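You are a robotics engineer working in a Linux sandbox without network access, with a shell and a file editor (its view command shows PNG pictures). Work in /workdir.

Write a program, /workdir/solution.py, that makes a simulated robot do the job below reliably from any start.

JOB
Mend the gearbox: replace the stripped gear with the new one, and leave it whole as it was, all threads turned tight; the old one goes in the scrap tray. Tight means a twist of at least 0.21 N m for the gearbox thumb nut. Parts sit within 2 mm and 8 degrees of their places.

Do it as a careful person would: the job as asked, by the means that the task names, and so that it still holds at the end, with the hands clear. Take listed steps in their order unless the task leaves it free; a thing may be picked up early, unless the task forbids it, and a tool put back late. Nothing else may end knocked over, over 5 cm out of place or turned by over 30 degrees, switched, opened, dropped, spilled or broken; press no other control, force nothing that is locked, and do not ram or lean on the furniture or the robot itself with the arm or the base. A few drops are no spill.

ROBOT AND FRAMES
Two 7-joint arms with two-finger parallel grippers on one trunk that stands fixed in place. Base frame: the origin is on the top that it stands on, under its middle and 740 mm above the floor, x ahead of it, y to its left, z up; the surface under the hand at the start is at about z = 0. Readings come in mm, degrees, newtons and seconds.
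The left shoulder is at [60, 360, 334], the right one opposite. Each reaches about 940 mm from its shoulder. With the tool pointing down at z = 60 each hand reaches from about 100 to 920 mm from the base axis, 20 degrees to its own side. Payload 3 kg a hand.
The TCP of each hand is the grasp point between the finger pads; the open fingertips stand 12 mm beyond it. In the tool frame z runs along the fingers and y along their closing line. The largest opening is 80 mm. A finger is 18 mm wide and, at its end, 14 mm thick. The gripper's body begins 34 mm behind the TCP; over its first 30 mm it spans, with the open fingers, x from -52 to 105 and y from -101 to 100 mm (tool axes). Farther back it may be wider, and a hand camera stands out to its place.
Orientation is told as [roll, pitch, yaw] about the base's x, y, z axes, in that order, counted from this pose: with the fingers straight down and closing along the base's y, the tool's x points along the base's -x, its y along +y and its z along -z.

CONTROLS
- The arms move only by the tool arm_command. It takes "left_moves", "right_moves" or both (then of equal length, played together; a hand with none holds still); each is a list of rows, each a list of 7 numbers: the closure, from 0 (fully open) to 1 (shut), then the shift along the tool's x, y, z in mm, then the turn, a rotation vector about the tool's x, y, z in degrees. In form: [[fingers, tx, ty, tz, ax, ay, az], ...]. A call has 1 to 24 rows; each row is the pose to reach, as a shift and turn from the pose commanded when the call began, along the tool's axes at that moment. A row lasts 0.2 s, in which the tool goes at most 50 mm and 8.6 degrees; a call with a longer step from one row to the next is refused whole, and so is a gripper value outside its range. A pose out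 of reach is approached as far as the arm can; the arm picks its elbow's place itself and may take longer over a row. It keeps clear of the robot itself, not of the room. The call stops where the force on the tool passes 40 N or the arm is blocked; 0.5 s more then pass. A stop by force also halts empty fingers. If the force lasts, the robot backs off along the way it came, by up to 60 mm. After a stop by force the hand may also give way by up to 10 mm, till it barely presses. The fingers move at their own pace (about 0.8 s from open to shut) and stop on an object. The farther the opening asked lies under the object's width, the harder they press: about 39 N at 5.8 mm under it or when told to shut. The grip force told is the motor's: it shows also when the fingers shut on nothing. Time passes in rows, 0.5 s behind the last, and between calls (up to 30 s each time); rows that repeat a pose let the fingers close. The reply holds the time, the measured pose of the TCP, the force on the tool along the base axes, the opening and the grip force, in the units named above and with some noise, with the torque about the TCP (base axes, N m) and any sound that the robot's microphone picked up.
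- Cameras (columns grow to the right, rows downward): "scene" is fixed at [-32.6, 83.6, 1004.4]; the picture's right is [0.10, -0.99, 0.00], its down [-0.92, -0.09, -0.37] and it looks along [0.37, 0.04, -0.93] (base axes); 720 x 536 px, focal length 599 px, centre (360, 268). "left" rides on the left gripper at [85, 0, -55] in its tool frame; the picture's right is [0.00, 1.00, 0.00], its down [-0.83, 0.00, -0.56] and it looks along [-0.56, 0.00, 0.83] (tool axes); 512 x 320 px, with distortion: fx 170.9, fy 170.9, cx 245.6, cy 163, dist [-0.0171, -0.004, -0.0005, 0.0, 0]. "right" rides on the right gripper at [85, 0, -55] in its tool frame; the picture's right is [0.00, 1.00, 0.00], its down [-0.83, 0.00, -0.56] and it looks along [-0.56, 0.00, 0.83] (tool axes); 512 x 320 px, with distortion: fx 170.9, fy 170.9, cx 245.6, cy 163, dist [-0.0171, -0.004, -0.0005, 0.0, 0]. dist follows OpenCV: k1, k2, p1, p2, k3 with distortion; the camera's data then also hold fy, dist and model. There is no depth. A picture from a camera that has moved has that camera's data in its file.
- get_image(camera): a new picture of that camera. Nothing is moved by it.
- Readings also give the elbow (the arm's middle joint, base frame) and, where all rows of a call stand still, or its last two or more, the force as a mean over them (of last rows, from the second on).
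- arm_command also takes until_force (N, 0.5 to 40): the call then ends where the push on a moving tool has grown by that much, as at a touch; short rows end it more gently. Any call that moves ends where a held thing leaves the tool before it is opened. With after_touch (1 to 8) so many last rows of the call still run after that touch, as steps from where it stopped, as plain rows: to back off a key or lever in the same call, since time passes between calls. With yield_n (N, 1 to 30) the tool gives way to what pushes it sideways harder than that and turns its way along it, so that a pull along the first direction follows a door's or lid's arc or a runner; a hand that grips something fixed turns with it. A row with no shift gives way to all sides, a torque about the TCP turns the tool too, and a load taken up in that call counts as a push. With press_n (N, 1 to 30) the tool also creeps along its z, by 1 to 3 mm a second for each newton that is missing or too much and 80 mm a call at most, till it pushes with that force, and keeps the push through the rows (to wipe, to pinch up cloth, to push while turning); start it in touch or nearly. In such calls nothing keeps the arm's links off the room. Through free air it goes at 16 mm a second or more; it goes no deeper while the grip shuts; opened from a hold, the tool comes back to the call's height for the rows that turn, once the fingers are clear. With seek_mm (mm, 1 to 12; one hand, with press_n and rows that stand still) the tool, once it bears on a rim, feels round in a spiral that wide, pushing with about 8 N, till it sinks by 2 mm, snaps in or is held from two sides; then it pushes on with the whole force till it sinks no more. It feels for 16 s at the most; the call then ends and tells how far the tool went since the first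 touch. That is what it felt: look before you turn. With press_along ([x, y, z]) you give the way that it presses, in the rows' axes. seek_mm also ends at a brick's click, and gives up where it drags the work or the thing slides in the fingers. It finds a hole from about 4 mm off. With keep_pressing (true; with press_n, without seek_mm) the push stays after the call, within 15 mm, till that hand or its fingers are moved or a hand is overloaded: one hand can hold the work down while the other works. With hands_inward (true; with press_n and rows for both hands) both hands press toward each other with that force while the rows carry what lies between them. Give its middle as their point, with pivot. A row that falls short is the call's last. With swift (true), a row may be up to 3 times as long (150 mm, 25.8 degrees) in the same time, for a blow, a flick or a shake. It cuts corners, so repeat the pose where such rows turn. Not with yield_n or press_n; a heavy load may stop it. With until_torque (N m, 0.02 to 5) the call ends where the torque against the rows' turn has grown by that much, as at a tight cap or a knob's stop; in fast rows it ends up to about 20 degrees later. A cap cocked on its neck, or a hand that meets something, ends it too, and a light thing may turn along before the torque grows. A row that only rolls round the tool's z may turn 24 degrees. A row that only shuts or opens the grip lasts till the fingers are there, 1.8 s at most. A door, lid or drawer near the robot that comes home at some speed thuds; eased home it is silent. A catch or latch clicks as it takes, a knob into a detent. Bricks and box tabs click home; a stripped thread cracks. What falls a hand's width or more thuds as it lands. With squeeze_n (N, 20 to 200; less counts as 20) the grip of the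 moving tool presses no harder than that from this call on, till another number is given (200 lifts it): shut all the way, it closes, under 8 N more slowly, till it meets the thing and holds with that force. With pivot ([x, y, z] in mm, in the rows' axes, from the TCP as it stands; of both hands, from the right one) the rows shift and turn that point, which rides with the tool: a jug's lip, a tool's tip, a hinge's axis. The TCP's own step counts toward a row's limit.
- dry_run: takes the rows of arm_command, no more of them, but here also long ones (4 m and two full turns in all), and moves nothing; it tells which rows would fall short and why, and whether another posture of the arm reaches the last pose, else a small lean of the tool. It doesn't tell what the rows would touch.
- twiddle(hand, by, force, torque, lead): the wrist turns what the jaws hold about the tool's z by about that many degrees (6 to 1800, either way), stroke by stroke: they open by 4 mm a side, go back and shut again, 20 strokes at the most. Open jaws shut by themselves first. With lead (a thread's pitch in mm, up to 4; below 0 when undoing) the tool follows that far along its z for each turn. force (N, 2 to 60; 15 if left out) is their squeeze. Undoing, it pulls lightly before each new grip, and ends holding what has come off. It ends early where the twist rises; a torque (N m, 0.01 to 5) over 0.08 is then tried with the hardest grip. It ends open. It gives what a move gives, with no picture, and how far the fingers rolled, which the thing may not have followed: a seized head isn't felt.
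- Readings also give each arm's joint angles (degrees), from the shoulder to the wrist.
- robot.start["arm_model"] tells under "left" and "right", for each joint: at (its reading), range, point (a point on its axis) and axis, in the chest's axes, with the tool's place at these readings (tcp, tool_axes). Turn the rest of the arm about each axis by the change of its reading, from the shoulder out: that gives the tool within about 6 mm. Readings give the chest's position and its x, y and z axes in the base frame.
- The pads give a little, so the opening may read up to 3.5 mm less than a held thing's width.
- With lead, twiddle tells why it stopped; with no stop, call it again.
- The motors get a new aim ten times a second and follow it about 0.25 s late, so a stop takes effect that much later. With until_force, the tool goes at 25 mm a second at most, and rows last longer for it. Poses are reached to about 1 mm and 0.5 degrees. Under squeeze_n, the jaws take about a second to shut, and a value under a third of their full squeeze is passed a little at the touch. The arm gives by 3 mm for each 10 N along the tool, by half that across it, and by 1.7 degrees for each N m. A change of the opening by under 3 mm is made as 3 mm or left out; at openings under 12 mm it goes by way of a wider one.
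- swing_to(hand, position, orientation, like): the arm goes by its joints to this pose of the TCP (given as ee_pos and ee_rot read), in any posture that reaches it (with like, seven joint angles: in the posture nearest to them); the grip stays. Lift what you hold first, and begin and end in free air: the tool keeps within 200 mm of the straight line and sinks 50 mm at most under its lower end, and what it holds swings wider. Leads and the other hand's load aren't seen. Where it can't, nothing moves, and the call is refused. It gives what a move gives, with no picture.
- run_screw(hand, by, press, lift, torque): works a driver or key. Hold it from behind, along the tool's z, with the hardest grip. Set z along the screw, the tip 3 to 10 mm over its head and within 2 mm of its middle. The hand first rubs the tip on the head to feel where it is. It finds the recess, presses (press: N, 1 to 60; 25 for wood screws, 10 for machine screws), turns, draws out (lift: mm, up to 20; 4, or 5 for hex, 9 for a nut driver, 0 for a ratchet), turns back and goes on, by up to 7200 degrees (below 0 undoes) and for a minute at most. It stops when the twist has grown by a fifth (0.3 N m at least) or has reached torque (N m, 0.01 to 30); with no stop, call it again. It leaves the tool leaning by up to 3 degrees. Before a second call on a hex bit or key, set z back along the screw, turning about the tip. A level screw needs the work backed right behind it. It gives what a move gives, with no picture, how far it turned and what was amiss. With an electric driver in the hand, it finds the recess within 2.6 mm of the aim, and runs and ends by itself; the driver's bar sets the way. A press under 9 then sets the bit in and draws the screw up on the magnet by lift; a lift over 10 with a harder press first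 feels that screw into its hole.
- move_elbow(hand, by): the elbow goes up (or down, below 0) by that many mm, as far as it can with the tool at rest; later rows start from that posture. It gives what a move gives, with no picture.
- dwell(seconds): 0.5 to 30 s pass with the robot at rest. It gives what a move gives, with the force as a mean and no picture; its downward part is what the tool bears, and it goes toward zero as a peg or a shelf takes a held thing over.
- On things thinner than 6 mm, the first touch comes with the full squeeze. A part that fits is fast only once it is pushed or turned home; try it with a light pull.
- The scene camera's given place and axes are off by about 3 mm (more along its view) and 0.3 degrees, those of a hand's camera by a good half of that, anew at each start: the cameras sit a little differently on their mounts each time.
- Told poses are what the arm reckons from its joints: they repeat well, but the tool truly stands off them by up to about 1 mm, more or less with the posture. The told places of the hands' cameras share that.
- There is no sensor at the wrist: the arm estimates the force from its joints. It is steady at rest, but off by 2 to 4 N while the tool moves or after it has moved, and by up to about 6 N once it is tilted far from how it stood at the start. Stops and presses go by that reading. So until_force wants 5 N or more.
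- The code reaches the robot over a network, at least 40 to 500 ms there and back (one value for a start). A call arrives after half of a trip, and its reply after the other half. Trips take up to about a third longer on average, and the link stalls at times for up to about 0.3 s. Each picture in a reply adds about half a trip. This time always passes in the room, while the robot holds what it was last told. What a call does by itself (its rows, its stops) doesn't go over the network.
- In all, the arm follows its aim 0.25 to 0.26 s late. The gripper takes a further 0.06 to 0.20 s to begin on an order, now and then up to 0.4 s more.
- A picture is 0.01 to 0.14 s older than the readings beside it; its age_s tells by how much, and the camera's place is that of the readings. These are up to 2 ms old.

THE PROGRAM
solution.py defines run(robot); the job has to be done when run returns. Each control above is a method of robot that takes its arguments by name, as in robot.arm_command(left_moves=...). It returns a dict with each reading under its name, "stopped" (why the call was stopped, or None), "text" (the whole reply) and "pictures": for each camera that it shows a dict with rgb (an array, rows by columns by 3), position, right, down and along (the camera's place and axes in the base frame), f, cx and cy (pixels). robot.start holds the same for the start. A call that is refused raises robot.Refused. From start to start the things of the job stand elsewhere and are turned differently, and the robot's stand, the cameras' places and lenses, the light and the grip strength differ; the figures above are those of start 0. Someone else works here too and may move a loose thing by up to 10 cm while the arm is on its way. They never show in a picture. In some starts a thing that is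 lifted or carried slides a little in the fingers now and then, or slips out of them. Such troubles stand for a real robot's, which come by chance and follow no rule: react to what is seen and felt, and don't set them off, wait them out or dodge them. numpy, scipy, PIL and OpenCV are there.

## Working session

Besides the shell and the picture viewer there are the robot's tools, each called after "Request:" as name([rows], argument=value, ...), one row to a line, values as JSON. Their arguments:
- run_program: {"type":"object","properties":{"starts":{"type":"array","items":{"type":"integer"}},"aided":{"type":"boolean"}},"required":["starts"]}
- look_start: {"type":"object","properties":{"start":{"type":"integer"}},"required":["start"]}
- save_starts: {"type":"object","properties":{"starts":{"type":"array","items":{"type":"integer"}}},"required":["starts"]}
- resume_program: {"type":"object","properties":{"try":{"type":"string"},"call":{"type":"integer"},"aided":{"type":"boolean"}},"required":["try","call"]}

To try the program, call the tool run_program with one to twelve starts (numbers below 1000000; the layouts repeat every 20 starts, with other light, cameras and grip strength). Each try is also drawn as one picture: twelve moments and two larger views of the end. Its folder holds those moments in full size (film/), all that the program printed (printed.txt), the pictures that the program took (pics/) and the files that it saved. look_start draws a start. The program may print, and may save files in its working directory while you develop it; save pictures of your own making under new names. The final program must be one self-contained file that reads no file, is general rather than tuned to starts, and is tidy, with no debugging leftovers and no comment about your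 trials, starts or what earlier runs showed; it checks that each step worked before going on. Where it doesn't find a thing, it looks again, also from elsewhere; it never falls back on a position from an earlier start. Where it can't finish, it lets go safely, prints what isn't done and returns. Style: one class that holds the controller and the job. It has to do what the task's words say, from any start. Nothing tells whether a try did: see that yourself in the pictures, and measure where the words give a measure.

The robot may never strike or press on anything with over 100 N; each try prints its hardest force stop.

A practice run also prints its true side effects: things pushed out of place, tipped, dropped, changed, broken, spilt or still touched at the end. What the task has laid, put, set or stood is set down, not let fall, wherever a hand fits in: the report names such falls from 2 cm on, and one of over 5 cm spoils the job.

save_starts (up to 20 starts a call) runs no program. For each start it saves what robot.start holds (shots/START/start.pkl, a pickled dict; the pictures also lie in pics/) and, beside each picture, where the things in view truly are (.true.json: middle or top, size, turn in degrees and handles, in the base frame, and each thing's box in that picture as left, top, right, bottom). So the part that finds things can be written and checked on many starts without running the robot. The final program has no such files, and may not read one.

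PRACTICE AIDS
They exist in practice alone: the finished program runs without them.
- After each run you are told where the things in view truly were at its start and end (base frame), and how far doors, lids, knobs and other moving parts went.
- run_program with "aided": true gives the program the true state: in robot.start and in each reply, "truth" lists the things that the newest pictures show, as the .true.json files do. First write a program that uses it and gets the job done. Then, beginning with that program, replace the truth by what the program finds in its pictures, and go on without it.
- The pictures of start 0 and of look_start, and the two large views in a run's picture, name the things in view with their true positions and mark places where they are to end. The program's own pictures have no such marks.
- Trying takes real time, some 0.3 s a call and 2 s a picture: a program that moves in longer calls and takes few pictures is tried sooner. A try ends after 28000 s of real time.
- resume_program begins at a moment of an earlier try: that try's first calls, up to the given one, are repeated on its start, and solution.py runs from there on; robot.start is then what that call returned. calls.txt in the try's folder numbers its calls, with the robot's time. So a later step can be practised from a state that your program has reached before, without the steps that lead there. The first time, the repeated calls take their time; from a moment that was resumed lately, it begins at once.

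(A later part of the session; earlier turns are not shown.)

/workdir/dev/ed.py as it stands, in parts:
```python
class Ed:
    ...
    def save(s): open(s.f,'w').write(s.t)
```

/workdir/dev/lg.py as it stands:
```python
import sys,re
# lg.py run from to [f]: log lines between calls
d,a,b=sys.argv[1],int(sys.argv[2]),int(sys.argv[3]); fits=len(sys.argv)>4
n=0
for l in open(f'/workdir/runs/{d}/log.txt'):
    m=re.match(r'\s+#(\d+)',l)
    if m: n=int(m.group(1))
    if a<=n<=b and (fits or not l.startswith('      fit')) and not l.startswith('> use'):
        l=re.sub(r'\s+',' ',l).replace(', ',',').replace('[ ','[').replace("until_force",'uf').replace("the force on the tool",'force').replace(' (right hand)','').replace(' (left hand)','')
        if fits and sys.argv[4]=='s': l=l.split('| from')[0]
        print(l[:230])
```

```bash
cd /workdir; python dev/lg.py 030_start81 178 194 f; echo; python dev/lg.py 030_start85 46 67 ; echo;  python dev/lg.py 030_start87 44 60; ls runs/030_start81/pics | tail -12
```

```text
 #178 t395 r n10 [310.9 14.8 88.6] [0.1,0.0,158.2] F [0.8,-1.1,0.5] Tz -0.06 w 35.7 Ey -264 lat -48 
 #179 t398 r n9 [310.2 15.3 88.1] [0.0,0.0,-21.9] F [-1.5,3.2,0.7] Tz -0.09 w 27.0 Ey -238 lat -4 
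 #180 t401 r n10 [310.3 14.8 87.7] [-0.1,0.2,158.7] F [1.2,-2.7,0.3] Tz -0.12 w 35.7 Ey -266 lat -53 
 #181 t405 r n9 [310.4 15.2 87.2] [0.1,0.0,-21.7] F [1.8,-0.3,0.7] Tz -0.12 w 27.0 Ey -238 lat -5 
 #182 t408 r n10 [310.7 14.8 87.6] [0.0,0.2,158.7] F [1.7,-2.2,0.6] Tz -0.02 w 35.7 Ey -265 lat -52 
 #183 t410 r n9 [309.9 15.4 87. ] [0.1,-0.1,-21.7] F [-0.4,1.2,-1.5] Tz 0.11 w 26.6 Ey -237 lat -4 
 #184 t414 r n10 [310.1 15.1 86.7] [-0.1,0.2,158.6] F [2.1,-3.1,-1.3] Tz 0.06 w 35.7 Ey -267 lat -56 
 #185 t417 r n9 [310.5 15.3 85.9] [-0.1,-0.1,-21.7] F [0.4,-1.0,1.1] Tz -0.04 w 27.0 Ey -238 lat -6 
 #186 t419 r n6 [310.9 14.8 84.6] [-0.1,-0.1,68.6] F [1.2,-1.5,-0.5] Tz 0.02 w 35.7 Ey -251 lat -30 
> measure_nut 
 #187 look right w 35.7 tcp [310.9,14.8,84.6] 
 fit gearbox 1 q 0.59 [310.9 15.7 -0. ] yaw 92.5 tilt 0.0 | from [310.6 15.1 -0. ] yaw 92.7 tilt 0.0 
> survey 
 #188 t423 r n12 [350.1 -49.9 331.1] [0.0,20.1,-0.3] F [1.0,-2.7,1.1] Tz -0.19 w 35.7 Ey -338 lat 15 
 #189 look right w 35.7 tcp [350.1,-49.9,331.1] 
 fit gearbox 1 q 0.69 [310.2 14.5 -0. ] yaw 92.7 tilt 0.0 | from [310. 15. 0.] yaw 95.0 tilt 0.0 
!! MISHAP the gearbox is not where it was 
> tighten 
> bring thumb nut gearbox 
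> locate thumb nut 
 #190 t428 r n10 [319.3 37.7 119.6] [0.2,0.0,68.5] F [1.3,-1.5,-0.7] Tz 0.09 w 35.7 Ey -260 lat -28 
 #191 look right w 35.7 tcp [319.3,37.7,119.6] 
 fit gearbox 1 q 0.93 [310.4 15.6 -0. ] yaw 92.7 tilt 0.0 | from [310.2 14.5 -0. ] yaw 92.7 tilt 0.0 
 fit thumb nut 1 q 0.89 [310.4 15.6 70.7] yaw 92.7 tilt 0.3 | from [310.4 15.6 70. ] yaw 92.7 tilt 0.0 
 = [310.4 15.6 70.7] yaw 92.7 tilt 0.0 mid [310.4 15.6 77.7] TRUE [] 
> reach_for thumb nut 
 = [310.4 15.6 85.2] turn -66 lean [0. -0.] play 8 w 28 bonus 0 strain 4 of 24 
 #192 t430 r n1 [319.3 37.5 119.6] [0.3,-0.1,68.3] F [1.3,-1.7,-0.6] Tz 0.11 w 35.7 Ey -260 lat -28 
 #193 t432 r n9 [310.1 15.6 119.5] [0.0,-0.1,2.6] F [0.9,-1.2,0.6] Tz -0.03 w 35.7 Ey -266 lat -14 
 #194 t434 r n2 {'uf': 14} [310.2 15.7 110. ] [0.0,-0.1,2.8] F [1.2,-1.6,0.8] Tz 0.19 w 35.7 Ey -260 lat -16 

 #46 t106 r n9 [304. 12.3 91.1] [0.0,-0.2,158.6] F [-2.5,0.8,0.2] Tz 0.12 w 26.7 Ey -276 lat -62 
 #47 t108 r n10 [305.1 12.2 92.8] [0.0,0.3,-21.8] F [-0.4,-0.6,-1.0] Tz 0.19 w 36.5 Ey -249 lat -13 
 #48 t111 r n9 [304.6 12.1 92.8] [0.0,0.1,159.0] F [-4.3,0.9,-0.1] Tz 0.08 w 26.7 Ey -276 lat -60 
 #49 t113 r n6 [305.7 11.4 92.3] [0.3,-0.2,67.9] F [-0.1,-1.3,-0.2] Tz 0.09 w 36.5 Ey -260 lat -33 
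> measure_nut 
 #50 look right w 36.5 tcp [305.7,11.4,92.3] 
 #51 t114 r n1 [304.8 11.8 92. ] [0.4,0.4,68.1] F [-2.9,0.6,0.3] Tz 0.19 w 26.4 Ey -260 lat -34 
> lift 
 #52 t116 r n4 {'uf': 12} [305. 11.7 102.8] [0.3,0.4,68.1] F [-0.3,0.0,-1.8] Tz 0.1 w 26.4 Ey -265 lat -29 
 grasp [-0.5 0. 14. ] [0. 0. 0.] 
> park 
> set_down 
 = [230. 180. 14.] turn 20 lean [0. 0.] play 8 w 26 bonus 10 strain 1 of 240 
 #53 t117 r n8 [258.9 113.5 119.8] [0.0,0.0,91.3] F [-0.1,-2.0,0.5] Tz 0.11 w 0.0 Ey -231 lat -50 stopped in row 6: the held thing left the tool 
!! MISHAP the thumb nut has slipped out of the fingers 
 #54 t119 r n1 [259.3 113.3 120. ] [0.0,0.0,91.2] F [0.0,-0.2,1.2] Tz 0.12 w 36.0 Ey -231 lat -50 
> bring thumb nut gearbox 
> locate thumb nut 
 #55 t120 r n2 [263.1 138.9 119.9] [0.0,0.1,79.3] F [-0.6,-1.9,0.0] Tz 0.05 w 36.0 Ey -216 lat -52 
 #56 look right w 36.0 tcp [263.1,138.9,119.9] 
 #57 t122 r n9 [237.3 127.1 120.7] [-0.2,0.0,149.3] F [-0.2,0.2,-0.1] Tz 0.16 w 36.0 Ey -234 lat -76 
 #58 look right w 36.0 tcp [237.3,127.1,120.7] 
 #59 t126 r n18 [284.2 118.2 119.9] [-0.1,0.2,9.2] F [-1.0,-0.8,0.2] Tz 0.07 w 36.0 Ey -217 lat -28 
 #60 look right w 36.0 tcp [284.2,118.2,119.9] 
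> search_askew thumb nut 
 #61 t139 r n9 [234.6 98.7 119.4] [-0.2,-0.2,80.5] F [1.1,-0.4,-0.5] Tz 0.12 w 36.0 Ey -237 lat -41 
 #62 look right w 36.0 tcp [234.6,98.7,119.4] 
 #63 t141 r n9 [209.6 87.4 120.1] [0.1,0.0,150.8] F [0.2,-0.8,-0.8] Tz 0.18 w 36.0 Ey -250 lat -56 
 #64 look right w 36.0 tcp [209.6,87.4,120.1] 
 #65 t146 r n18 [256.1 79.2 119.7] [0.2,0.2,10.1] F [-1.7,-1.2,-0.5] Tz 0.2 w 36.0 Ey -241 lat -24 
 #66 look right w 36.0 tcp [256.1,79.2,119.7] 
> search_askew thumb nut 
 = [231.9 75.2 0. ] yaw -176.6 tilt 1.5 mid [231.9 75. 7. ] TRUE [] 
> bring bridge bar gearbox 
> locate bridge bar 
 #67 t158 r n8 [313.9 35.3 120.9] [-0.3,0.2,69.0] F [-0.7,0.0,-0.4] Tz 0.08 w 36.0 Ey -263 lat -28 

 #44 t114 r n9 [304.3 12.2 91.5] [0.2,0.2,158.8] F [-3.2,3.4,1.1] Tz 0.04 w 26.6 Ey -275 lat -61 
 #45 t116 r n6 [304.7 11.1 92.7] [-0.1,0.3,68.1] F [0.8,-0.8,1.1] Tz 0.1 w 36.7 Ey -260 lat -33 
> measure_nut 
 #46 look right w 36.7 tcp [304.7,11.1,92.7] 
 #47 t118 r n1 [304.4 11.3 92.5] [-0.1,0.3,68.3] F [-1.0,0.5,1.5] Tz -0.06 w 26.4 Ey -260 lat -33 
> lift 
 #48 t119 r n4 {'uf': 12} [304.2 11.6 103.4] [-0.1,0.3,68.3] F [0.5,0.2,0.7] Tz -0.08 w 26.4 Ey -265 lat -28 
 grasp [-0.8 0. 14.1] [0. 0. 0.] 
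> park 
> set_down 
 = [230. 180. 14.1] turn 20 lean [0. 0.] play 8 w 26 bonus 10 strain 1 of 240 
 #49 t122 r n8 [230.5 179.1 119.3] [0.0,0.0,105.1] F [0.8,0.2,1.2] Tz -0.04 w 26.4 Ey -198 lat -70 
 #50 t124 r n19 {'uf': 10} [230.8 179.9 96.5] [0.0,-0.1,105.0] F [1.6,2.5,1.5] Tz 0.25 w 0.0 Ey -187 lat -74 stopped in row 5: the held thing left the tool heard: thud 
!! MISHAP the thumb nut has slipped out of the fingers 
 #51 t125 r n1 [230.8 180. 96.4] [0.0,-0.1,105.0] F [1.8,2.5,1.6] Tz 0.24 w 35.9 Ey -187 lat -74 
 #52 t127 r n4 [230.4 179.8 108.6] [0.0,-0.2,105.0] F [0.9,1.2,0.1] Tz 0.06 w 35.9 Ey -193 lat -71 
> bring thumb nut gearbox 
> locate thumb nut 
 #53 t128 r n5 [233.3 205.2 120. ] [0.1,0.0,84.5] F [-0.8,-1.0,0.0] Tz 0.01 w 35.9 Ey -180 lat -63 
 #54 look right w 35.9 tcp [233.3,205.2,120.0] 
 #55 t132 r n9 [208.3 191.6 119.6] [0.0,0.2,154.5] F [1.4,0.5,2.2] Tz 0.0 w 35.9 Ey -197 lat -96 
 #56 t133 r move_elbow [208.2 191.7 119.6] [0.0,0.1,154.3] F [-0.7,1.1,1.5] Tz -0.01 w 35.9 Ey -178 lat -28 right hand out of reach,approached as far as the arm can: row 1 
 #57 look right w 35.9 tcp [208.2,191.7,119.6] 
 #58 t138 r n18 [255. 187.6 120.6] [-0.1,0.0,14.6] F [-0.6,0.7,1.4] Tz 0.14 w 35.9 Ey -163 lat 22 
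 #59 look right w 35.9 tcp [255.0,187.6,120.6] 
> search_askew thumb nut 
 = [230.2 180.9 -1. ] yaw -162.2 tilt 2.7 mid [230. 180.7 6. ] TRUE [] 
> bring bridge bar gearbox 
> locate bridge bar 
 #60 t151 r n8 [313.4 35.4 119.4] [-0.1,-0.2,68.7] F [-0.3,2.2,1.1] Tz 0.14 w 35.9 Ey -244 lat 5 
199_right.json
199_right.png
227_right.json
227_right.png
229_right.json
229_right.png
231_right.json
231_right.png
235_right.json
235_right.png
308_right.json
308_right.png
```

```bash
cd /workdir; cat > dev/q.py <<'E'
import sys,re,glob,collections
import numpy as np
Q=collections.defaultdict(list)
for pat in sys.argv[1:]:
  for d in sorted(glob.glob(f'/workdir/runs/{pat}_*')):
    try: L=open(d+'/log.txt').read().split('\n')
    except: continue
    ctx=None; cur=collections.defaultdict(float); z=0
    def flush():
        for k,v in cur.items(): Q[k].append((v,d.split('/')[-1]))
        cur.clear()
    for l in L:
        if l.startswith('>'): flush(); ctx=' '.join(l.split()[1:2])
        if ' look ' in l: flush()
        m=re.match(r'\s+fit (.*?) (\d) q (\S+)',l)
        if m and ctx in('measure_nut','measure_grasp','reach_for','fit_on','calibrate'):
            k=(ctx,m.group(1),m.group(2)); cur[k]=max(cur[k],float(m.group(3)))
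    flush()
for k,v in sorted(Q.items()):
    v.sort(); print(k,len(v),'med %.2f'%np.median([a for a,_ in v]),[(a,b[:3]+b[9:]) for a,b in v[:6]])
E
python dev/q.py 025 026 030
```

```text
('calibrate', 'gearbox', '1') 36 med 0.96 [(0.78, '03082'), (0.91, '02542'), (0.91, '03089'), (0.92, '02564'), (0.92, '02662'), (0.92, '02675')]
('calibrate', 'gearbox', '3') 67 med 0.94 [(0.86, '02672'), (0.87, '02557'), (0.88, '02564'), (0.88, '02672'), (0.88, '02675'), (0.89, '02543')]
('calibrate', 'new gear', '1') 32 med 0.98 [(0.18, '03082'), (0.8, '02678'), (0.82, '02564'), (0.82, '02672'), (0.86, '02541'), (0.87, '03086')]
('calibrate', 'thumb nut', '1') 36 med 0.88 [(0.76, '03084'), (0.77, '03081'), (0.79, '03091'), (0.81, '02556'), (0.81, '02568'), (0.81, '02662')]
('fit_on', 'gearbox', '1') 112 med 0.90 [(0.55, '02557'), (0.56, '02542'), (0.57, '02557'), (0.6, '02557'), (0.61, '02557'), (0.64, '02546')]
('measure_grasp', 'bridge bar', '1') 36 med 0.88 [(0.74, '03089'), (0.79, '02662'), (0.79, '03084'), (0.8, '02564'), (0.8, '02675'), (0.81, '03082')]
('measure_grasp', 'new gear', '1') 37 med 0.74 [(0.54, '03089'), (0.65, '02557'), (0.66, '02677'), (0.66, '03085'), (0.7, '02672'), (0.7, '03087')]
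('measure_grasp', 'thumb nut', '1') 36 med 0.90 [(0.72, '03084'), (0.83, '02542'), (0.83, '02546'), (0.83, '02672'), (0.85, '02547'), (0.85, '02549')]
('measure_nut', 'gearbox', '1') 109 med 0.81 [(0.51, '02557'), (0.56, '02557'), (0.59, '03081'), (0.6, '02557'), (0.62, '02546'), (0.65, '02547')]
('measure_nut', 'thumb nut', '1') 108 med 0.92 [(0.6, '02557'), (0.76, '02557'), (0.77, '02546'), (0.78, '02543'), (0.85, '02662'), (0.85, '02675')]
('reach_for', 'bridge bar', '1') 43 med 1.00 [(0.0, '02670'), (0.0, '02672'), (0.96, '02672'), (0.97, '02662'), (0.98, '02662'), (0.98, '02672')]
('reach_for', 'bridge bar', '2') 37 med 0.96 [(0.36, '02672'), (0.47, '02670'), (0.76, '02666'), (0.84, '02660'), (0.87, '02543'), (0.88, '02662')]
('reach_for', 'bridge bar', '4') 6 med 0.92 [(0.84, '02672'), (0.89, '02542'), (0.89, '02662'), (0.95, '02670'), (0.96, '02551'), (0.98, '02557')]
('reach_for', 'gearbox', '1') 148 med 0.88 [(0.0, '02546'), (0.59, '02557'), (0.61, '02557'), (0.74, '02546'), (0.77, '02662'), (0.78, '02662')]
('reach_for', 'new gear', '1') 43 med 0.88 [(0.0, '02679'), (0.01, '02674'), (0.06, '02662'), (0.73, '02551'), (0.73, '03082'), (0.75, '02542')]
('reach_for', 'new gear', '2') 37 med 0.88 [(0.47, '02662'), (0.52, '02674'), (0.52, '02679'), (0.67, '02660'), (0.73, '02549'), (0.73, '02551')]
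('reach_for', 'new gear', '3') 1 med 0.84 [(0.84, '03082')]
('reach_for', 'new gear', '4') 5 med 0.93 [(0.89, '03089'), (0.92, '03085'), (0.93, '02679'), (0.95, '02674'), (0.96, '02662')]
('reach_for', 'thumb nut', '1') 45 med 0.95 [(0.0, '03089'), (0.85, '03085'), (0.86, '02672'), (0.86, '03089'), (0.88, '02672'), (0.88, '02675')]
('reach_for', 'thumb nut', '2') 40 med 0.96 [(0.46, '03089'), (0.83, '02546'), (0.84, '02546'), (0.87, '02546'), (0.88, '02677'), (0.89, '02675')]
('reach_for', 'thumb nut', '4') 5 med 0.93 [(0.92, '02672'), (0.92, '03089'), (0.93, '02557'), (0.95, '02553'), (0.98, '03085')]
```

```bash
cd /workdir; python dev/lg.py 030_start89 116 128 f; python dev/lg.py 030_start89 138 152 f | grep -v "^>"; echo; python dev/lg.py 030_start82 88 112 f | grep -v "^>" | cut -c1-150; ls runs/030_start89/pics | grep png | tr '\n' ' '
```

```text
 #116 t239 r n1 [351.7 59. 49.2] [0.0,0.1,-2.0] F [1.6,-2.1,-0.6] Tz 0.19 w 38.1 Ey -207 lat -31 
 #117 t240 r n1 [350.1 59.9 48.9] [0.0,0.1,-1.9] F [1.8,-2.3,-1.1] Tz 0.16 w 38.1 Ey -206 lat -30 
 #118 t240 r n1 [350.5 59.2 49. ] [0.2,-0.3,-2.5] F [1.9,-2.2,-1.3] Tz 0.25 w 38.1 Ey -206 lat -29 
 #119 t243 r n11 {'uf': 8} [350.2 59.5 24.5] [0.2,-0.3,-2.4] F [0.1,-1.1,-1.2] Tz 0.11 w 38.1 Ey -193 lat -30 
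 #120 t244 r n1 [350.2 59.3 23.8] [0.1,-0.3,-2.4] F [0.7,-0.8,-1.4] Tz 0.21 w 22.5 Ey -192 lat -29 
> lift 
 #121 t246 r n5 {'uf': 12} [350.8 59.7 38.4] [0.1,-0.3,-2.5] F [0.3,-0.2,-1.8] Tz 0.04 w 22.5 Ey -200 lat -30 
 grasp [-0.5 0. 23.8] [0. 0. 0.] 
> fit_on 
 = [195.7 90.9 63.8] turn 12 lean [0. 0.] play 7 w 24 bonus 0 strain 1 of 24 
 #122 t250 r n18 [195.6 90.1 120.9] [-0.1,0.2,96.7] F [0.8,-2.1,-0.1] Tz 0.08 w 22.5 Ey -244 lat -40 
 #123 look right w 22.5 tcp [195.6,90.1,120.9] 
 fit gearbox 1 q 0.96 [195.5 91.1 -0. ] yaw 66.8 tilt 0.0 | from [195.7 91.4 -0. ] yaw 66.8 tilt 0.0 
> measure_grasp 
 fit new gear 1 q 0.54 [195.6 90.5 97.4] yaw -172.8 tilt 0.1 | from [195.6 90.5 97.1] yaw -173.3 tilt 0.1 
 fit new gear 1 q 0.54 [195.6 90.5 97.3] yaw -172.8 tilt 0.2 | from [195.6 90.5 94.1] yaw -173.3 tilt 0.1 
 fit new gear 1 q 0.21 [195.6 90.5 91.2] yaw -172.2 tilt 0.6 | from [195.6 90.5 91.1] yaw -173.3 tilt 0.1 
 fit new gear 1 q 0.40 [195.6 90.5 87. ] yaw -171.9 tilt 0.3 | from [195.6 90.5 88.1] yaw -173.3 tilt 0.1 
!! MISHAP the new gear does not lie well in the fingers 
> park 
> set_down 
 = [350. 60. 23.8] turn -67 lean [0. 0.] play 7 w 22 bonus -19 strain 4 of 240 
 #124 t254 r n13 [350.6 60.5 119.5] [0.3,0.2,0.6] F [-0.1,0.3,-2.1] Tz 0.12 w 22.5 Ey -241 lat -23 
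 #125 t258 r n17 {'uf': 10} [350. 60.3 37.5] [0.3,0.2,0.1] F [1.1,-0.6,-0.4] Tz 0.18 w 22.5 Ey -200 lat -31 
 #126 t261 r n14 {'uf': 7} [350.2 60.3 23.7] [0.3,0.2,0.1] F [1.0,-2.1,0.1] Tz 0.12 w 22.5 Ey -193 lat -32 stopped in row 12: force changed by as much as was asked 
 #127 t262 r n1 [350.2 60.3 23.7] [0.3,0.2,0.1] F [1.1,-2.0,-0.5] Tz 0.11 w 30.6 Ey -193 lat -32 
> bring new gear gearbox 
> locate new gear 
 #128 t266 r n13 [359.8 84.9 119.9] [-0.1,0.4,67.7] F [1.4,0.1,0.5] Tz 0.12 w 30.6 Ey -240 lat -46 
 #138 t295 r n1 [349.7 59.9 48.6] [-0.1,-0.3,0.7] F [1.4,-2.2,0.3] Tz 0.11 w 37.5 Ey -206 lat -30 
 #139 t296 r n1 [350.7 59.2 48.8] [0.1,0.2,0.8] F [1.7,-2.5,-0.9] Tz 0.05 w 37.5 Ey -207 lat -32 
 #140 t296 r n1 [350.6 60.3 48.6] [0.1,0.1,0.8] F [1.7,-3.1,-1.1] Tz 0.05 w 37.5 Ey -207 lat -32 
 #141 t299 r n11 {'uf': 8} [350.5 60.4 24. ] [0.1,0.2,0.8] F [0.6,-1.9,-1.6] Tz 0.27 w 37.5 Ey -194 lat -33 
 #142 t300 r n1 [350.5 60.3 24. ] [0.1,0.2,0.8] F [0.7,-2.2,-1.5] Tz 0.25 w 22.5 Ey -194 lat -33 
 #143 t302 r n6 {'uf': 12} [350.9 60.2 38.9] [0.1,0.2,0.8] F [-0.3,-1.4,-0.4] Tz 0.01 w 22.5 Ey -202 lat -32 
 grasp [-0.3 0. 24. ] [0. 0. 0.] 
 = [195.6 90.8 64. ] turn 12 lean [0. 0.] play 7 w 24 bonus 0 strain 1 of 24 
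 #144 t306 r n17 [194.9 91.1 119.6] [0.1,0.2,96.7] F [0.3,0.1,-2.1] Tz 0.1 w 22.5 Ey -243 lat -43 
 #145 look right w 22.5 tcp [194.9,91.1,119.6] 
 fit gearbox 1 q 0.94 [195.7 91.3 -0. ] yaw 66.8 tilt 0.0 | from [195.5 91.1 -0. ] yaw 66.8 tilt 0.0 
 fit new gear 1 q 0.69 [194.8 91.3 95.5] yaw -173.8 tilt 0.4 | from [194.8 91.3 95.6] yaw -173.2 tilt 0.3 
 fit new gear 1 q 0.70 [194.8 91.3 95.4] yaw -173.8 tilt 0.3 | from [194.8 91.3 92.6] yaw -173.2 tilt 0.3 
 fit new gear 1 q 0.24 [194.8 91.3 89. ] yaw -173.4 tilt 0.8 | from [194.8 91.3 89.6] yaw -173.2 tilt 0.3 
 fit new gear 1 q 0.34 [194.7 91.3 85.5] yaw -172.9 tilt 0.7 | from [194.8 91.3 86.6] yaw -173.2 tilt 0.3 
 grasp [-0.3 0. 24. ] [0. 0. 0.] 
 = 4.025692530998137 
 #146 t307 r n1 [195.5 90.5 111.7] [-0.3,-0.3,100.8] F [0.1,-0.2,-1.7] Tz 0.16 w 22.5 Ey -240 lat -48 
 #147 t308 r n1 [196.5 90.8 112.7] [-0.3,0.2,100.8] F [0.0,-0.6,-1.9] Tz 0.11 w 22.5 Ey -239 lat -46 
 #148 t309 r n1 [196.5 90.7 112.3] [0.2,0.2,100.8] F [0.1,-0.8,-1.9] Tz 0.1 w 22.5 Ey -239 lat -48 
 #149 t310 r n1 [194.7 91.4 112.1] [0.2,-0.3,100.8] F [0.6,-1.0,-1.3] Tz 0.08 w 22.5 Ey -239 lat -48 
 #150 t315 r n22 {'uf': 7} [195.6 91.3 78.8] [0.3,-0.2,100.8] F [2.2,-1.6,0.8] Tz 0.24 w 22.5 Ey -219 lat -62 
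 #151 t316 r n13 {'uf': 7} [195.5 91. 74. ] [0.2,-0.3,100.8] F [0.4,-1.6,2.7] Tz 0.1 w 22.5 Ey -216 lat -63 stopped in row 5: force changed by as much as was asked 
 #152 t318 r n8 {'press_n': 5} [195.9 91.1 71.6] [0.1,-0.3,100.9] F [0.9,-1.7,3.1] Tz 0.09 w 22.5 Ey -214 lat -63 

 #88 t210 r n1 [332.7 129.9 28.4] [0.0,-0.1,14.9] F [-0.1,0.3,0.7] Tz -0.17 w 30.9 Ey -155 lat -12 
 #89 t214 r n15 [329.4 154.9 119.6] [0.2,0.1,98.3] F [-0.1,-0.5,0.4] Tz 0.08 w 30.9 Ey -202 lat -45 
 #90 look right w 30.9 tcp [329.4,154.9,119.6] 
 fit stripped gear 1 q 0.84 [332.6 129.6 3.1] yaw -0.0 tilt 0.5 | from [332.8 128.1 2. ] yaw 0.0 tilt 0.0 
 = [332.6 129.6 3.1] yaw 105.0 tilt 0.5 mid [332.6 129.6 14.1] TRUE [] 
 #91 t216 r n6 [349. 0.6 170.6] [0.1,-0.3,62.9] F [0.5,0.7,0.6] Tz 0.13 w 30.9 Ey -292 lat -2 
 #92 t220 r swing_to [540.3 -329.3 570.1] [0.0,0.2,-0.1] F [0.1,0.2,-0.3] Tz -0.06 w 30.9 Ey -358 lat 1 
 #93 t224 l n17 [338.7 -86.6 120.9] [-0.1,0.2,1.5] F [-1.1,-0.2,-0.3] Tz 0.1 w 80.1 Ey 242 lat 46 
 #94 look left w 80.1 tcp [338.7,-86.6,120.9] 
 #95 t228 l n10 [313.3 -121.4 120.5] [0.3,0.3,-73.6] F [0.0,0.7,-0.8] Tz 0.05 w 80.1 Ey 239 lat 79 
 #96 look left w 80.1 tcp [313.3,-121.4,120.5] 
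 #97 t231 l n10 [273.8 -106.5 119.4] [0.1,0.0,-148.5] F [0.1,-0.8,-0.9] Tz 0.03 w 80.1 Ey 266 lat 118 
 #98 t233 l move_elbow [274. -106.6 119.5] [0.1,-0.1,-148.3] F [-0.8,-1.5,0.1] Tz 0.07 w 80.1 Ey 243 lat 69 left hand out of reach,approached as far a
 #99 look left w 80.1 tcp [274.0,-106.6,119.5] 
 fit gearbox 3 q 0.90 [304.3 -88.2 -0. ] yaw 90.5 tilt 0.0 | from [303.6 -88.2 -0. ] yaw 90.6 tilt 0.0 [0.16,0.42,-1.42,0.07,0.16,0.1] 
 fit gearbox 3 q 0.90 [304.3 -88.2 -0. ] yaw 90.5 tilt 0.0 | from [304.3 -88.2 -0. ] yaw 90.5 tilt 0.0 [0.16,0.42,-1.42,0.07,0.16,0.1] 
 #100 t236 l n10 [301.3 -345.1 121. ] [0.2,0.0,-82.6] F [-0.6,1.2,0.3] Tz 0.07 w 80.1 Ey 97 lat 46 
 #101 look left w 80.1 tcp [301.3,-345.1,121.0] 
 fit new gear 1 q 0.18 [412. -394.5 3.2] yaw -0.1 tilt 0.3 | from [408.5 -394.7 2. ] yaw 0.0 tilt 0.0 
 fit new gear 1 q 0.07 [266. -274.4 1.7] yaw 7.4 tilt 0.2 | from [263.5 -272.2 2. ] yaw 0.0 tilt 0.0 
 fit new gear 1 q 0.05 [404.7 -274.6 2.5] yaw 5.8 tilt 0.2 | from [403.5 -277.2 2. ] yaw 0.0 tilt 0.0 
 fit new gear 1 q 0.15 [258.1 -394.8 3.6] yaw 2.1 tilt 0.6 | from [261. -392.2 2. ] yaw 0.0 tilt 0.0 
 #102 t240 l n9 [322.6 -325.3 119.7] [-0.5,0.1,-12.8] F [-1.9,-1.2,-1.5] Tz 0.08 w 80.1 Ey 99 lat 20 
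 #103 look left w 80.1 tcp [322.6,-325.3,119.7] 
 fit new gear 1 q 0.99 [300.7 -314.9 2.7] yaw 0.8 tilt 1.0 | from [301. -314.7 2. ] yaw 0.0 tilt 0.0 
 fit new gear 1 q 0.06 [263. -400.2 2.8] yaw 3.0 tilt 0.3 | from [263.5 -397.2 2. ] yaw 0.0 tilt 0.0 
 fit new gear 1 q 0.07 [259. -274.2 2.2] yaw -6.9 tilt 0.2 | from [261. -274.7 2. ] yaw 0.0 tilt 0.0 
 fit new gear 1 q 0.10 [398.7 -394.3 2.7] yaw -1.0 tilt 0.0 | from [398.5 -392.2 2. ] yaw 0.0 tilt 0.0 
 = [300.7 -314.9 2.7] yaw 0.8 tilt 1.0 mid [300.6 -315.1 13.7] TRUE [] 
 = [300.4 -315.2 26.7] turn -67 lean [0.9 -0.4] play 14 w 24 bonus 0 strain 4 of 2160 
 #104 t243 l n1 [322.6 -325.8 119.7] [-0.5,0.1,-12.9] F [-1.2,-0.6,0.3] Tz -0.04 w 37.5 Ey 99 lat 20 
 #105 t248 l n18 [300.2 -314.7 119.5] [-0.5,1.0,-149.3] F [0.6,-0.9,0.6] Tz 0.07 w 37.5 Ey 123 lat 76 
 #106 t251 l n14 {'uf': 14} [300.4 -315.7 51.6] [-0.5,1.0,-149.2] F [-1.9,-1.1,0.1] Tz 0.12 w 37.5 Ey 107 lat 76 
 #107 look left w 37.5 tcp [300.4,-315.7,51.6] 
 fit new gear 3 q 0.84 [300.5 -315.2 4.1] yaw 1.4 tilt 1.6 | from [300.7 -314.9 2.7] yaw 0.8 tilt 1.0 
 fit new gear 1 q 0.73 [300.6 -315.2 4.4] yaw 1.5 tilt 1.7 | from [300.5 -315.2 4.1] yaw 1.4 tilt 1.6 
 #108 t253 l n1 [300.8 -315. 53.4] [0.0,0.1,-148.3] F [-0.8,-1.4,-0.6] Tz 0.05 w 37.5 Ey 109 lat 79 
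 #109 t256 l n11 {'uf': 8} [300.3 -315.2 28.4] [-0.1,0.1,-148.3] F [-1.2,-1.0,0.7] Tz 0.02 w 37.5 Ey 104 lat 78 
 #110 t257 l n1 [300.4 -315.3 28.6] [-0.1,0.1,-148.3] F [-1.1,-1.2,0.9] Tz 0.01 w 23.1 Ey 104 lat 78 
 #111 t259 l n6 {'uf': 12} [300.7 -315.2 43. ] [-0.1,0.1,-148.3] F [-1.2,-0.9,-3.0] Tz -0.09 w 23.1 Ey 107 lat 78 
 grasp [0.1 0. 24.5] [0. 0. 0.] 
 = [304.3 -88.3 64.5] turn 14 lean [0. -0.] play 7 w 24 bonus 0 strain 1 of 24 
 #112 t263 l n15 [304.3 -87.7 119.9] [-0.4,-0.1,-59.5] F [-1.4,-2.5,0.4] Tz 0.07 w 23.1 Ey 236 lat 33 
000_left.png 000_right.png 000_scene.png 003_right.png 006_right.png 008_right.png 011_right.png 013_right.png 018_right.png 064_right.png 074_right.png 077_right.png 081_right.png 094_right.png 096_right.png 101_right.png 108_right.png 115_right.png 120_left.png 124_left.png 139_right.png 144_right.png 154_right.png 161_right.png 163_right.png 166_right.png 171_right.png 180_right.png 192_right.png 194_right.png 198_right.png 208_right.png 213_right.png 216_right.png 220_right.png 223_right.png 225_right.png 227_right.png 230_right.png 232_right.png 234_right.png 239_right.png 246_right.png 253_right.png 279_right.png 281_right.png 285_right.png 358_right.png 
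```

```bash
cd /workdir; python - <<'E'
from PIL import Image
a=[Image.open(f'runs/030_start89/pics/{n}_right.png') for n in ('154','180')]+[Image.open('runs/030_start81/pics/'+f) for f in ('227_right.png','231_right.png')]
W=Image.new('RGB',(1536,960))
for i,im in enumerate(a): W.paste(im.resize((768,480),Image.LANCZOS),((i%2)*768,(i//2)*480))
W.save('/tmp/v.png')
E
```

```text
(no output)
```

View /tmp/v.png

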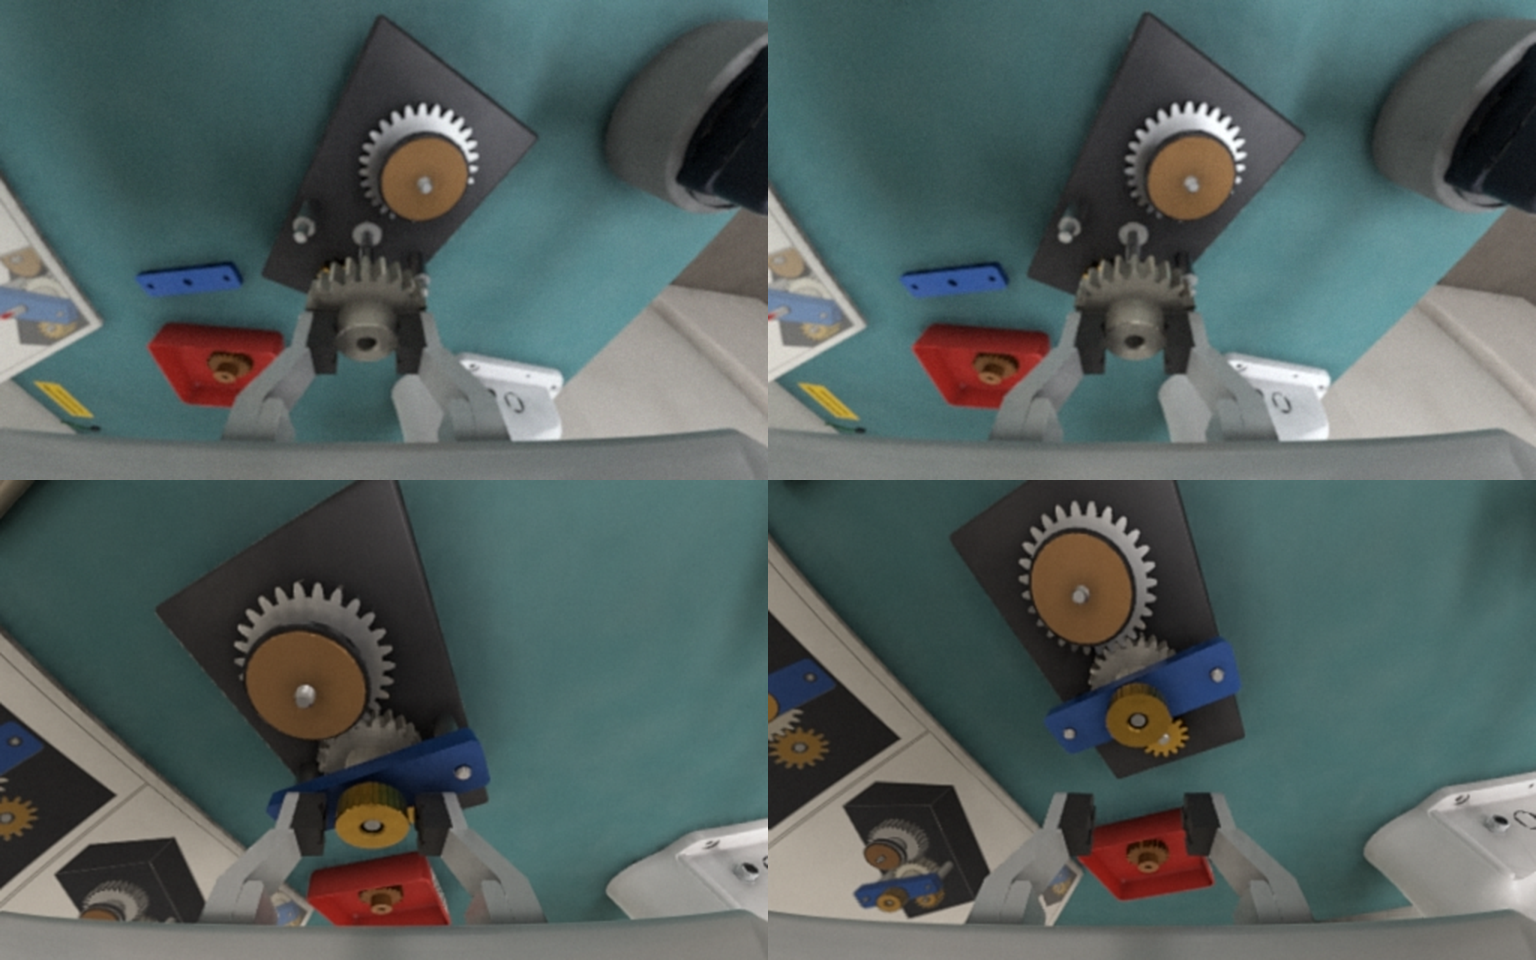

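```bash
cd /workdir; grep -n -B2 -A3 "q 0.5[0-9]\|q 0.6[0-1]" runs/025_start57/log.txt | tr -s ' ' | cut -c1-140 | head -70; grep get_image runs/025_start57/calls.txt | tr '\n' ';' | sed 's/ s get_image//g'; echo; ls runs/025_start57/pics | grep png | tr '\n' ' '
```

```text
4- #2 t4 r n8 [349.6 -50.1 329.8] [0.0, 20.1, 0.0] F [0.3, -0.9, 1.0] Tz -0.09 w 80.1 Ey -334 lat 20 
5- #3 look right w 80.1 tcp [349.6, -50.1, 329.8]
6: fit gearbox 1 q 0.57 [311.9 25.7 0. ] yaw 61.8 tilt 0.0 | from [312.5 25. 0. ] yaw 60.0 tilt 0.0
7- fit new gear 1 q 0.82 [ 318.2 -249.4 2. ] yaw -0.2 tilt 0.0 | from [ 317.5 -250. 2. ] yaw 0.0 tilt 0.0
8- fit new gear 1 q 0.09 [ 433.1 -203. 2.2] yaw 2.5 tilt 0.1 | from [ 432.5 -202.5 2. ] yaw 0.0 tilt 0.0
9- fit new gear 1 q 0.12 [ 272.8 -202.1 2.3] yaw -5.2 tilt 0.2 | from [ 272.5 -200. 2. ] yaw 0.0 tilt 0.0
--
260- #134 t274 r n3 {'until_force': 14} [313.9 27.9 107. ] [0.1, 0.1, -27.9] F [-2.0, 1.1, 3.0] Tz 0.14 w 25.2 Ey -250 lat -13 
261- #135 look right w 25.2 tcp [313.9, 27.9, 107.0]
262: fit gearbox 1 q 0.55 [314.1 25.8 -0. ] yaw 62.6 tilt 0.0 | from [314.3 26.9 -0. ] yaw 62.3 tilt 0.0
263-> survey
264- #136 t277 r n9 [349.7 -49.9 331. ] [-0.2, 20.0, -0.1] F [-2.4, -0.2, -0.1] Tz -0.13 w 25.2 Ey -347 lat 3 
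265- #137 look right w 25.2 tcp [349.7, -49.9, 331.0]
--
330- #158 t335 r n3 {'until_force': 14} [315. 25.4 108.3] [0.0, -0.1, -27.9] F [-0.4, 0.8, 1.8] Tz 0.07 w 25.2 Ey -252 lat -14 
331- #159 look right w 25.2 tcp [315.0, 25.4, 108.3]
332: fit gearbox 1 q 0.60 [314.4 25.7 0. ] yaw 62.4 tilt 0.0 | from [314.1 26.4 0. ] yaw 61.9 tilt 0.0
333-> measure_grasp
334- fit bridge bar 1 q 0.88 [314.6 25.7 96.4] yaw 62.1 tilt 0.1 | from [314.6 25.6 96. ] yaw 62.1 tilt 0.1
335- grasp [ 0.5 0. 12.3] [0. 0. 0.]
--
372- #177 t370 r n3 {'until_force': 14} [314.3 28.2 110.3] [-0.1, -0.1, 152.3] F [-0.9, 0.0, 1.2] Tz 0.04 w 27.0 Ey -278 lat -60 
373- #178 look right w 27.0 tcp [314.3, 28.2, 110.3]
374: fit gearbox 1 q 0.57 [312.3 26.6 0. ] yaw 62.5 tilt 0.0 | from [314.2 27.4 0. ] yaw 62.3 tilt 0.0
375-> survey
376- #179 t375 r n22 [350.4 -50.8 330.1] [-0.2, 20.2, 0.3] F [-1.6, -0.5, -1.0] Tz -0.07 w 27.0 Ey -317 lat 40 
377- #180 look right w 27.0 tcp [350.4, -50.8, 330.1]
--
396- #191 look right w 36.0 tcp [255.6, 187.5, 120.2]
397-> search_askew thumb nut
398: fit thumb nut 3 q 0.54 [232.1 182.8 18.2] yaw -22.3 tilt 178.6 | from [230.5 186.3 17.9] yaw 87.0 tilt 158.6
399: fit thumb nut 3 q 0.56 [231.8 181.6 17.8] yaw -112.8 tilt 170.3 | from [231.5 176.4 15.2] yaw -116.4 tilt 134.6
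400- fit thumb nut 3 q 0.34 [226.5 180.6 22.2] yaw -154.1 tilt 137.6 | from [227.6 179.4 15.9] yaw -141.7 tilt 144.8
401- fit thumb nut 3 q 0.41 [236.1 181.6 25.2] yaw -55.0 tilt 146.0 | from [236.5 182.6 19. ] yaw -43.9 tilt 151.9
402- fit thumb nut 3 q 0.89 [232. 185.3 0.5] yaw 55.8 tilt 11.7 | from [231.9 190.2 4. ] yaw 55.8 tilt 48.4
--
407- fit thumb nut 3 q 0.91 [231.4 184.4 0.2] yaw 121.2 tilt 8.2 | from [226.3 187.9 3.4] yaw 123.3 tilt 50.7
408- fit thumb nut 3 q 0.90 [231.9 182.3 0.8] yaw 0.0 tilt 1.1 | from [231.6 182. 2. ] yaw 0.0 tilt 0.0
409: fit thumb nut 3 q 0.56 [232. 182.4 17.3] yaw 165.8 tilt 177.7 | from [231.6 182. 16. ] yaw 0.0 tilt 180.0
410: fit thumb nut 3 q 0.56 [232.1 182.1 18.1] yaw 102.7 tilt 176.1 | from [232.1 182.8 18.2] yaw -22.3 tilt 178.6
411- fit thumb nut 3 q 0.91 [232. 182.5 0.3] yaw 110.2 tilt 1.1 | from [231.7 182.5 0.2] yaw 110.2 tilt 1.4
412: fit thumb nut 3 q 0.56 [231.9 181.7 17.9] yaw -110.2 tilt 172.7 | from [231.8 181.6 17.8] yaw -112.8 tilt 170.3
413- fit thumb nut 3 q 0.95 [231.9 183.7 0.2] yaw -72.7 tilt 5.3 | from [232. 184.6 0. ] yaw -72.7 tilt 9.7
414- fit thumb nut 3 q 0.33 [226.4 180.6 22.4] yaw -155.1 tilt 137.5 | from [226.5 180.6 22.2] yaw -154.1 tilt 137.6
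415: fit thumb nut 3 q 0.52 [237.3 186.8 5.1] yaw -142.9 tilt 33.6 | from [237. 186.7 8.9] yaw -144.9 tilt 42.4
416- fit thumb nut 3 q 0.39 [236. 181.5 25.4] yaw -57.2 tilt 145.9 | from [236.1 181.6 25.2] yaw -55.0 tilt 146.0
417- fit thumb nut 3 q 0.36 [226.6 184.9 4.9] yaw 15.1 tilt 26.6 | from [226.6 184.9 10.3] yaw 16.4 tilt 34.0
418- fit thumb nut 3 q 0.94 [231.9 184.1 0.2] yaw 55.8 tilt 7.2 | from [232. 185.3 0.5] yaw 55.8 tilt 11.7
419: fit thumb nut 3 q 0.56 [231.9 181.7 18. ] yaw 120.9 tilt 172.4 | from [231.8 181.7 18.2] yaw 119.8 tilt 168.3
420- fit thumb nut 3 q 0.90 [232. 182.4 0.3] yaw -166.1 tilt 1.4 | from [231.9 182.2 0.4] yaw -166.1 tilt 1.8
421: fit thumb nut 3 q 0.57 [232. 182.2 18.1] yaw 6.1 tilt 177.0 | from [231.8 182.8 18.4] yaw 5.6 tilt 178.2
422- fit thumb nut 3 q 0.92 [232.1 182.4 0.4] yaw -71.0 tilt 1.7 | from [232.3 182.3 0.4] yaw -71.0 tilt 2.7
423: fit thumb nut 3 q 0.58 [231.9 182.2 18.1] yaw -110.7 tilt 177.0 | from [231.7 182.8 18.4] yaw -4.2 tilt 177.3
424- fit thumb nut 3 q 0.31 [224.6 183.1 23.2] yaw -170.6 tilt 127.9 | from [223.8 184.2 20. ] yaw -173.3 tilt 131.4
425- fit thumb nut 3 q 0.43 [239.1 182.5 7.8] yaw 165.8 tilt 42.4 | from [237.2 183. 8.1] yaw 163.5 tilt 48.6
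426- fit thumb nut 3 q 0.93 [232.2 182.6 0.4] yaw -30.6 tilt 1.5 | from [232.6 183.1 0.3] yaw -30.5 tilt 4.4
427: fit thumb nut 3 q 0.55 [231.7 181.9 18.1] yaw -177.2 tilt 174.6 | from [231.5 182.3 18.3] yaw 104.5 tilt 175.6
428- fit thumb nut 3 q 0.94 [231.7 183.5 0.2] yaw 121.2 tilt 4.2 | from [231.4 184.4 0.2] yaw 121.2 tilt 8.2
429: fit thumb nut 3 q 0.55 [231.9 181.8 17.9] yaw 66.0 tilt 173.4 | from [232. 181.9 18. ] yaw 87.7 tilt 171.8
430- = [231.9 183.7 0.2] yaw -162.7 tilt 5.3 mid [231.9 183. 7.2] TRUE []
431-> pick thumb nut
432-> reach_for thumb nut
--
450- #202 t434 r n2 {'until_force': 14} [313.9 26.5 110.6] [0.3, 0.1, 152.1] F [0.0, -0.4, 2.2] Tz 0.01 w 26.4 Ey -269 lat -43 
451- #203 look right w 26.4 tcp [313.9, 26.5, 110.6]
452: fit gearbox 1 q 0.61 [312.2 26.5 0. ] yaw 62.6 tilt 0.0 | from [313.9 26.6 0. ] yaw 62.1 tilt 0.0
453-> measure_grasp
454- fit thumb nut 1 q 0.92 [313.8 26.5 96.1] yaw -117.9 tilt 0.7 | from [313.8 26.5 96.3] yaw -117.9 tilt 0.3
455- grasp [-0.1 0. 14.3] [0. 0. 0.]
--
3 4.6;5 12.4;7 15.4;9 18.4;11 21.8;15 27.6;45 109.8;53 125.6;55 127.9;59 134.6;72 160.2;74 162.3;78 167.5;85 180.3;91 191.8;95 201.3;97 204.3;99 207.3;101 210.3;105 217.8;111 228.3;120 244.5;124 253.9;128 262.9;135 274.2;137 277.1;143 296.0;145 298.8;147 303.4;151 321.7;159 335.2;165 346.8;167 349.9;171 358.3;178 369.7;180 375.2;187 393.2;189 396.0;191 400.7;195 420.9;203 433.7;209 443.1;233 514.3;243 540.3;246 543.5;250 548.7;252 554.1;254 559.4;258 564.5;274 584.1;
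000_left.png 000_right.png 000_scene.png 003_right.png 006_right.png 008_right.png 011_right.png 013_right.png 018_right.png 062_right.png 072_right.png 075_right.png 080_right.png 096_right.png 098_right.png 102_right.png 111_right.png 118_right.png 123_left.png 125_left.png 127_left.png 129_left.png 134_left.png 141_left.png 151_left.png 156_right.png 160_right.png 168_right.png 170_right.png 177_right.png 179_right.png 182_right.png 187_right.png 195_right.png 202_right.png 204_right.png 208_right.png 216_right.png 218_right.png 226_right.png 228_right.png 230_right.png 235_right.png 243_right.png 250_right.png 277_right.png 287_right.png 291_right.png 295_right.png 297_right.png 299_right.png 303_right.png 320_right.png 
```

```bash
cd /workdir; python dev/lg.py 025_start57 205 260 f | grep -A3 " look " | grep -v "^--" | cut -c1-120 | head -50; python - <<'E'
from PIL import Image
a=[Image.open(f'runs/025_start57/pics/{n}_right.png') for n in ('168','216','277','287')]
W=Image.new('RGB',(1536,960))
for i,im in enumerate(a): W.paste(im.resize((768,480),Image.LANCZOS),((i%2)*768,(i//2)*480))
W.save('/tmp/v.png')
E
```

```text
 #209 look right w 35.4 tcp [313.8,27.2,93.3] 
 fit gearbox 1 q 0.51 [313.7 26.1 0. ] yaw 63.0 tilt 0.0 | from [312.2 26.5 0. ] yaw 62.6 tilt 0.0 
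 fit thumb nut 1 q 0.17 [312.2 26.4 69.3] yaw 62.6 tilt 0.1 | from [312.2 26.5 70. ] yaw 62.6 tilt 0.0 
 fit thumb nut 1 q 0.60 [312.3 26.8 80.1] yaw 62.6 tilt 0.8 | from [312.2 26.5 76. ] yaw 62.6 tilt 0.0 
 #233 look right w 35.7 tcp [312.4,26.5,84.9] 
 fit gearbox 1 q 0.56 [313.2 27.8 0. ] yaw 63.1 tilt 0.0 | from [312.2 26.5 0. ] yaw 62.6 tilt 0.0 
 fit thumb nut 1 q 0.74 [312.3 26.5 73.2] yaw 62.6 tilt 0.3 | from [312.2 26.5 70. ] yaw 62.6 tilt 0.0 
 fit thumb nut 1 q 0.76 [312.3 26.4 73.2] yaw 62.6 tilt 0.4 | from [312.2 26.5 76. ] yaw 62.6 tilt 0.0 
 #243 look right w 36.0 tcp [311.8,26.2,85.2] 
 fit gearbox 1 q 0.60 [314.9 24.8 0. ] yaw 58.1 tilt 0.0 | from [312.2 26.5 0. ] yaw 62.6 tilt 0.0 
 fit thumb nut 1 q 0.92 [315. 24.8 71.9] yaw 58.1 tilt 0.3 | from [314.9 24.8 70. ] yaw 58.1 tilt 0.0 
 = False 
 #246 look right w 36.0 tcp [324.5,47.7,120.3] 
 fit gearbox 1 q 0.82 [315.3 24.8 0. ] yaw 57.8 tilt 0.0 | from [314.9 24.8 0. ] yaw 58.1 tilt 0.0 
 fit thumb nut 1 q 0.87 [315.2 24.8 70.7] yaw 57.8 tilt 0.1 | from [315.3 24.8 70. ] yaw 57.8 tilt 0.0 
 = [315.3 24.8 70.7] yaw 57.8 tilt 0.0 mid [315.3 24.8 77.7] TRUE [] 
 #250 look right w 36.0 tcp [314.8,24.4,109.9] 
 fit gearbox 1 q 0.59 [313.5 24.7 0. ] yaw 58.0 tilt 0.0 | from [315.3 24.8 0. ] yaw 57.8 tilt 0.0 
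> survey 
 #251 t554 r n22 [351.5 -49.6 330.5] [0.1,20.2,-0.4] F [-1.0,-1.2,-1.4] Tz -0.08 w 36.0 Ey -322 lat 34 
 #252 look right w 36.0 tcp [351.5,-49.6,330.5] 
 fit gearbox 1 q 0.72 [314.9 24.2 0. ] yaw 57.5 tilt 0.0 | from [315. 25. 0.] yaw 60.0 tilt 0.0 
!! MISHAP the gearbox is not where it was 
> tighten 
 #254 look right w 36.0 tcp [322.7,46.5,118.6] 
 fit gearbox 1 q 0.76 [315.3 25.3 0. ] yaw 57.7 tilt 0.0 | from [314.9 24.2 0. ] yaw 57.5 tilt 0.0 
 fit thumb nut 1 q 0.84 [315.2 25.3 70.8] yaw 57.7 tilt 0.2 | from [315.3 25.3 70. ] yaw 57.7 tilt 0.0 
 = [315.3 25.3 70.8] yaw 57.7 tilt 0.0 mid [315.3 25.3 77.8] TRUE [] 
 #258 look right w 36.0 tcp [314.9,24.9,109.8] 
 fit gearbox 1 q 0.61 [313.5 24.6 0. ] yaw 57.7 tilt 0.0 | from [315.3 25.3 0. ] yaw 57.7 tilt 0.0 
 #259 t566 r n1 [313.1 24.8 110.6] [0.0,0.0,132.7] F [1.2,1.8,0.6] Tz 0.0 w 36.0 Ey -286 lat -70 
 #260 t568 r n11 {'uf': 8} [313.4 24.5 85.8] [0.0,0.0,132.7] F [-0.6,-0.3,2.1] Tz 0.02 w 36.0 Ey -277 lat -82 
```

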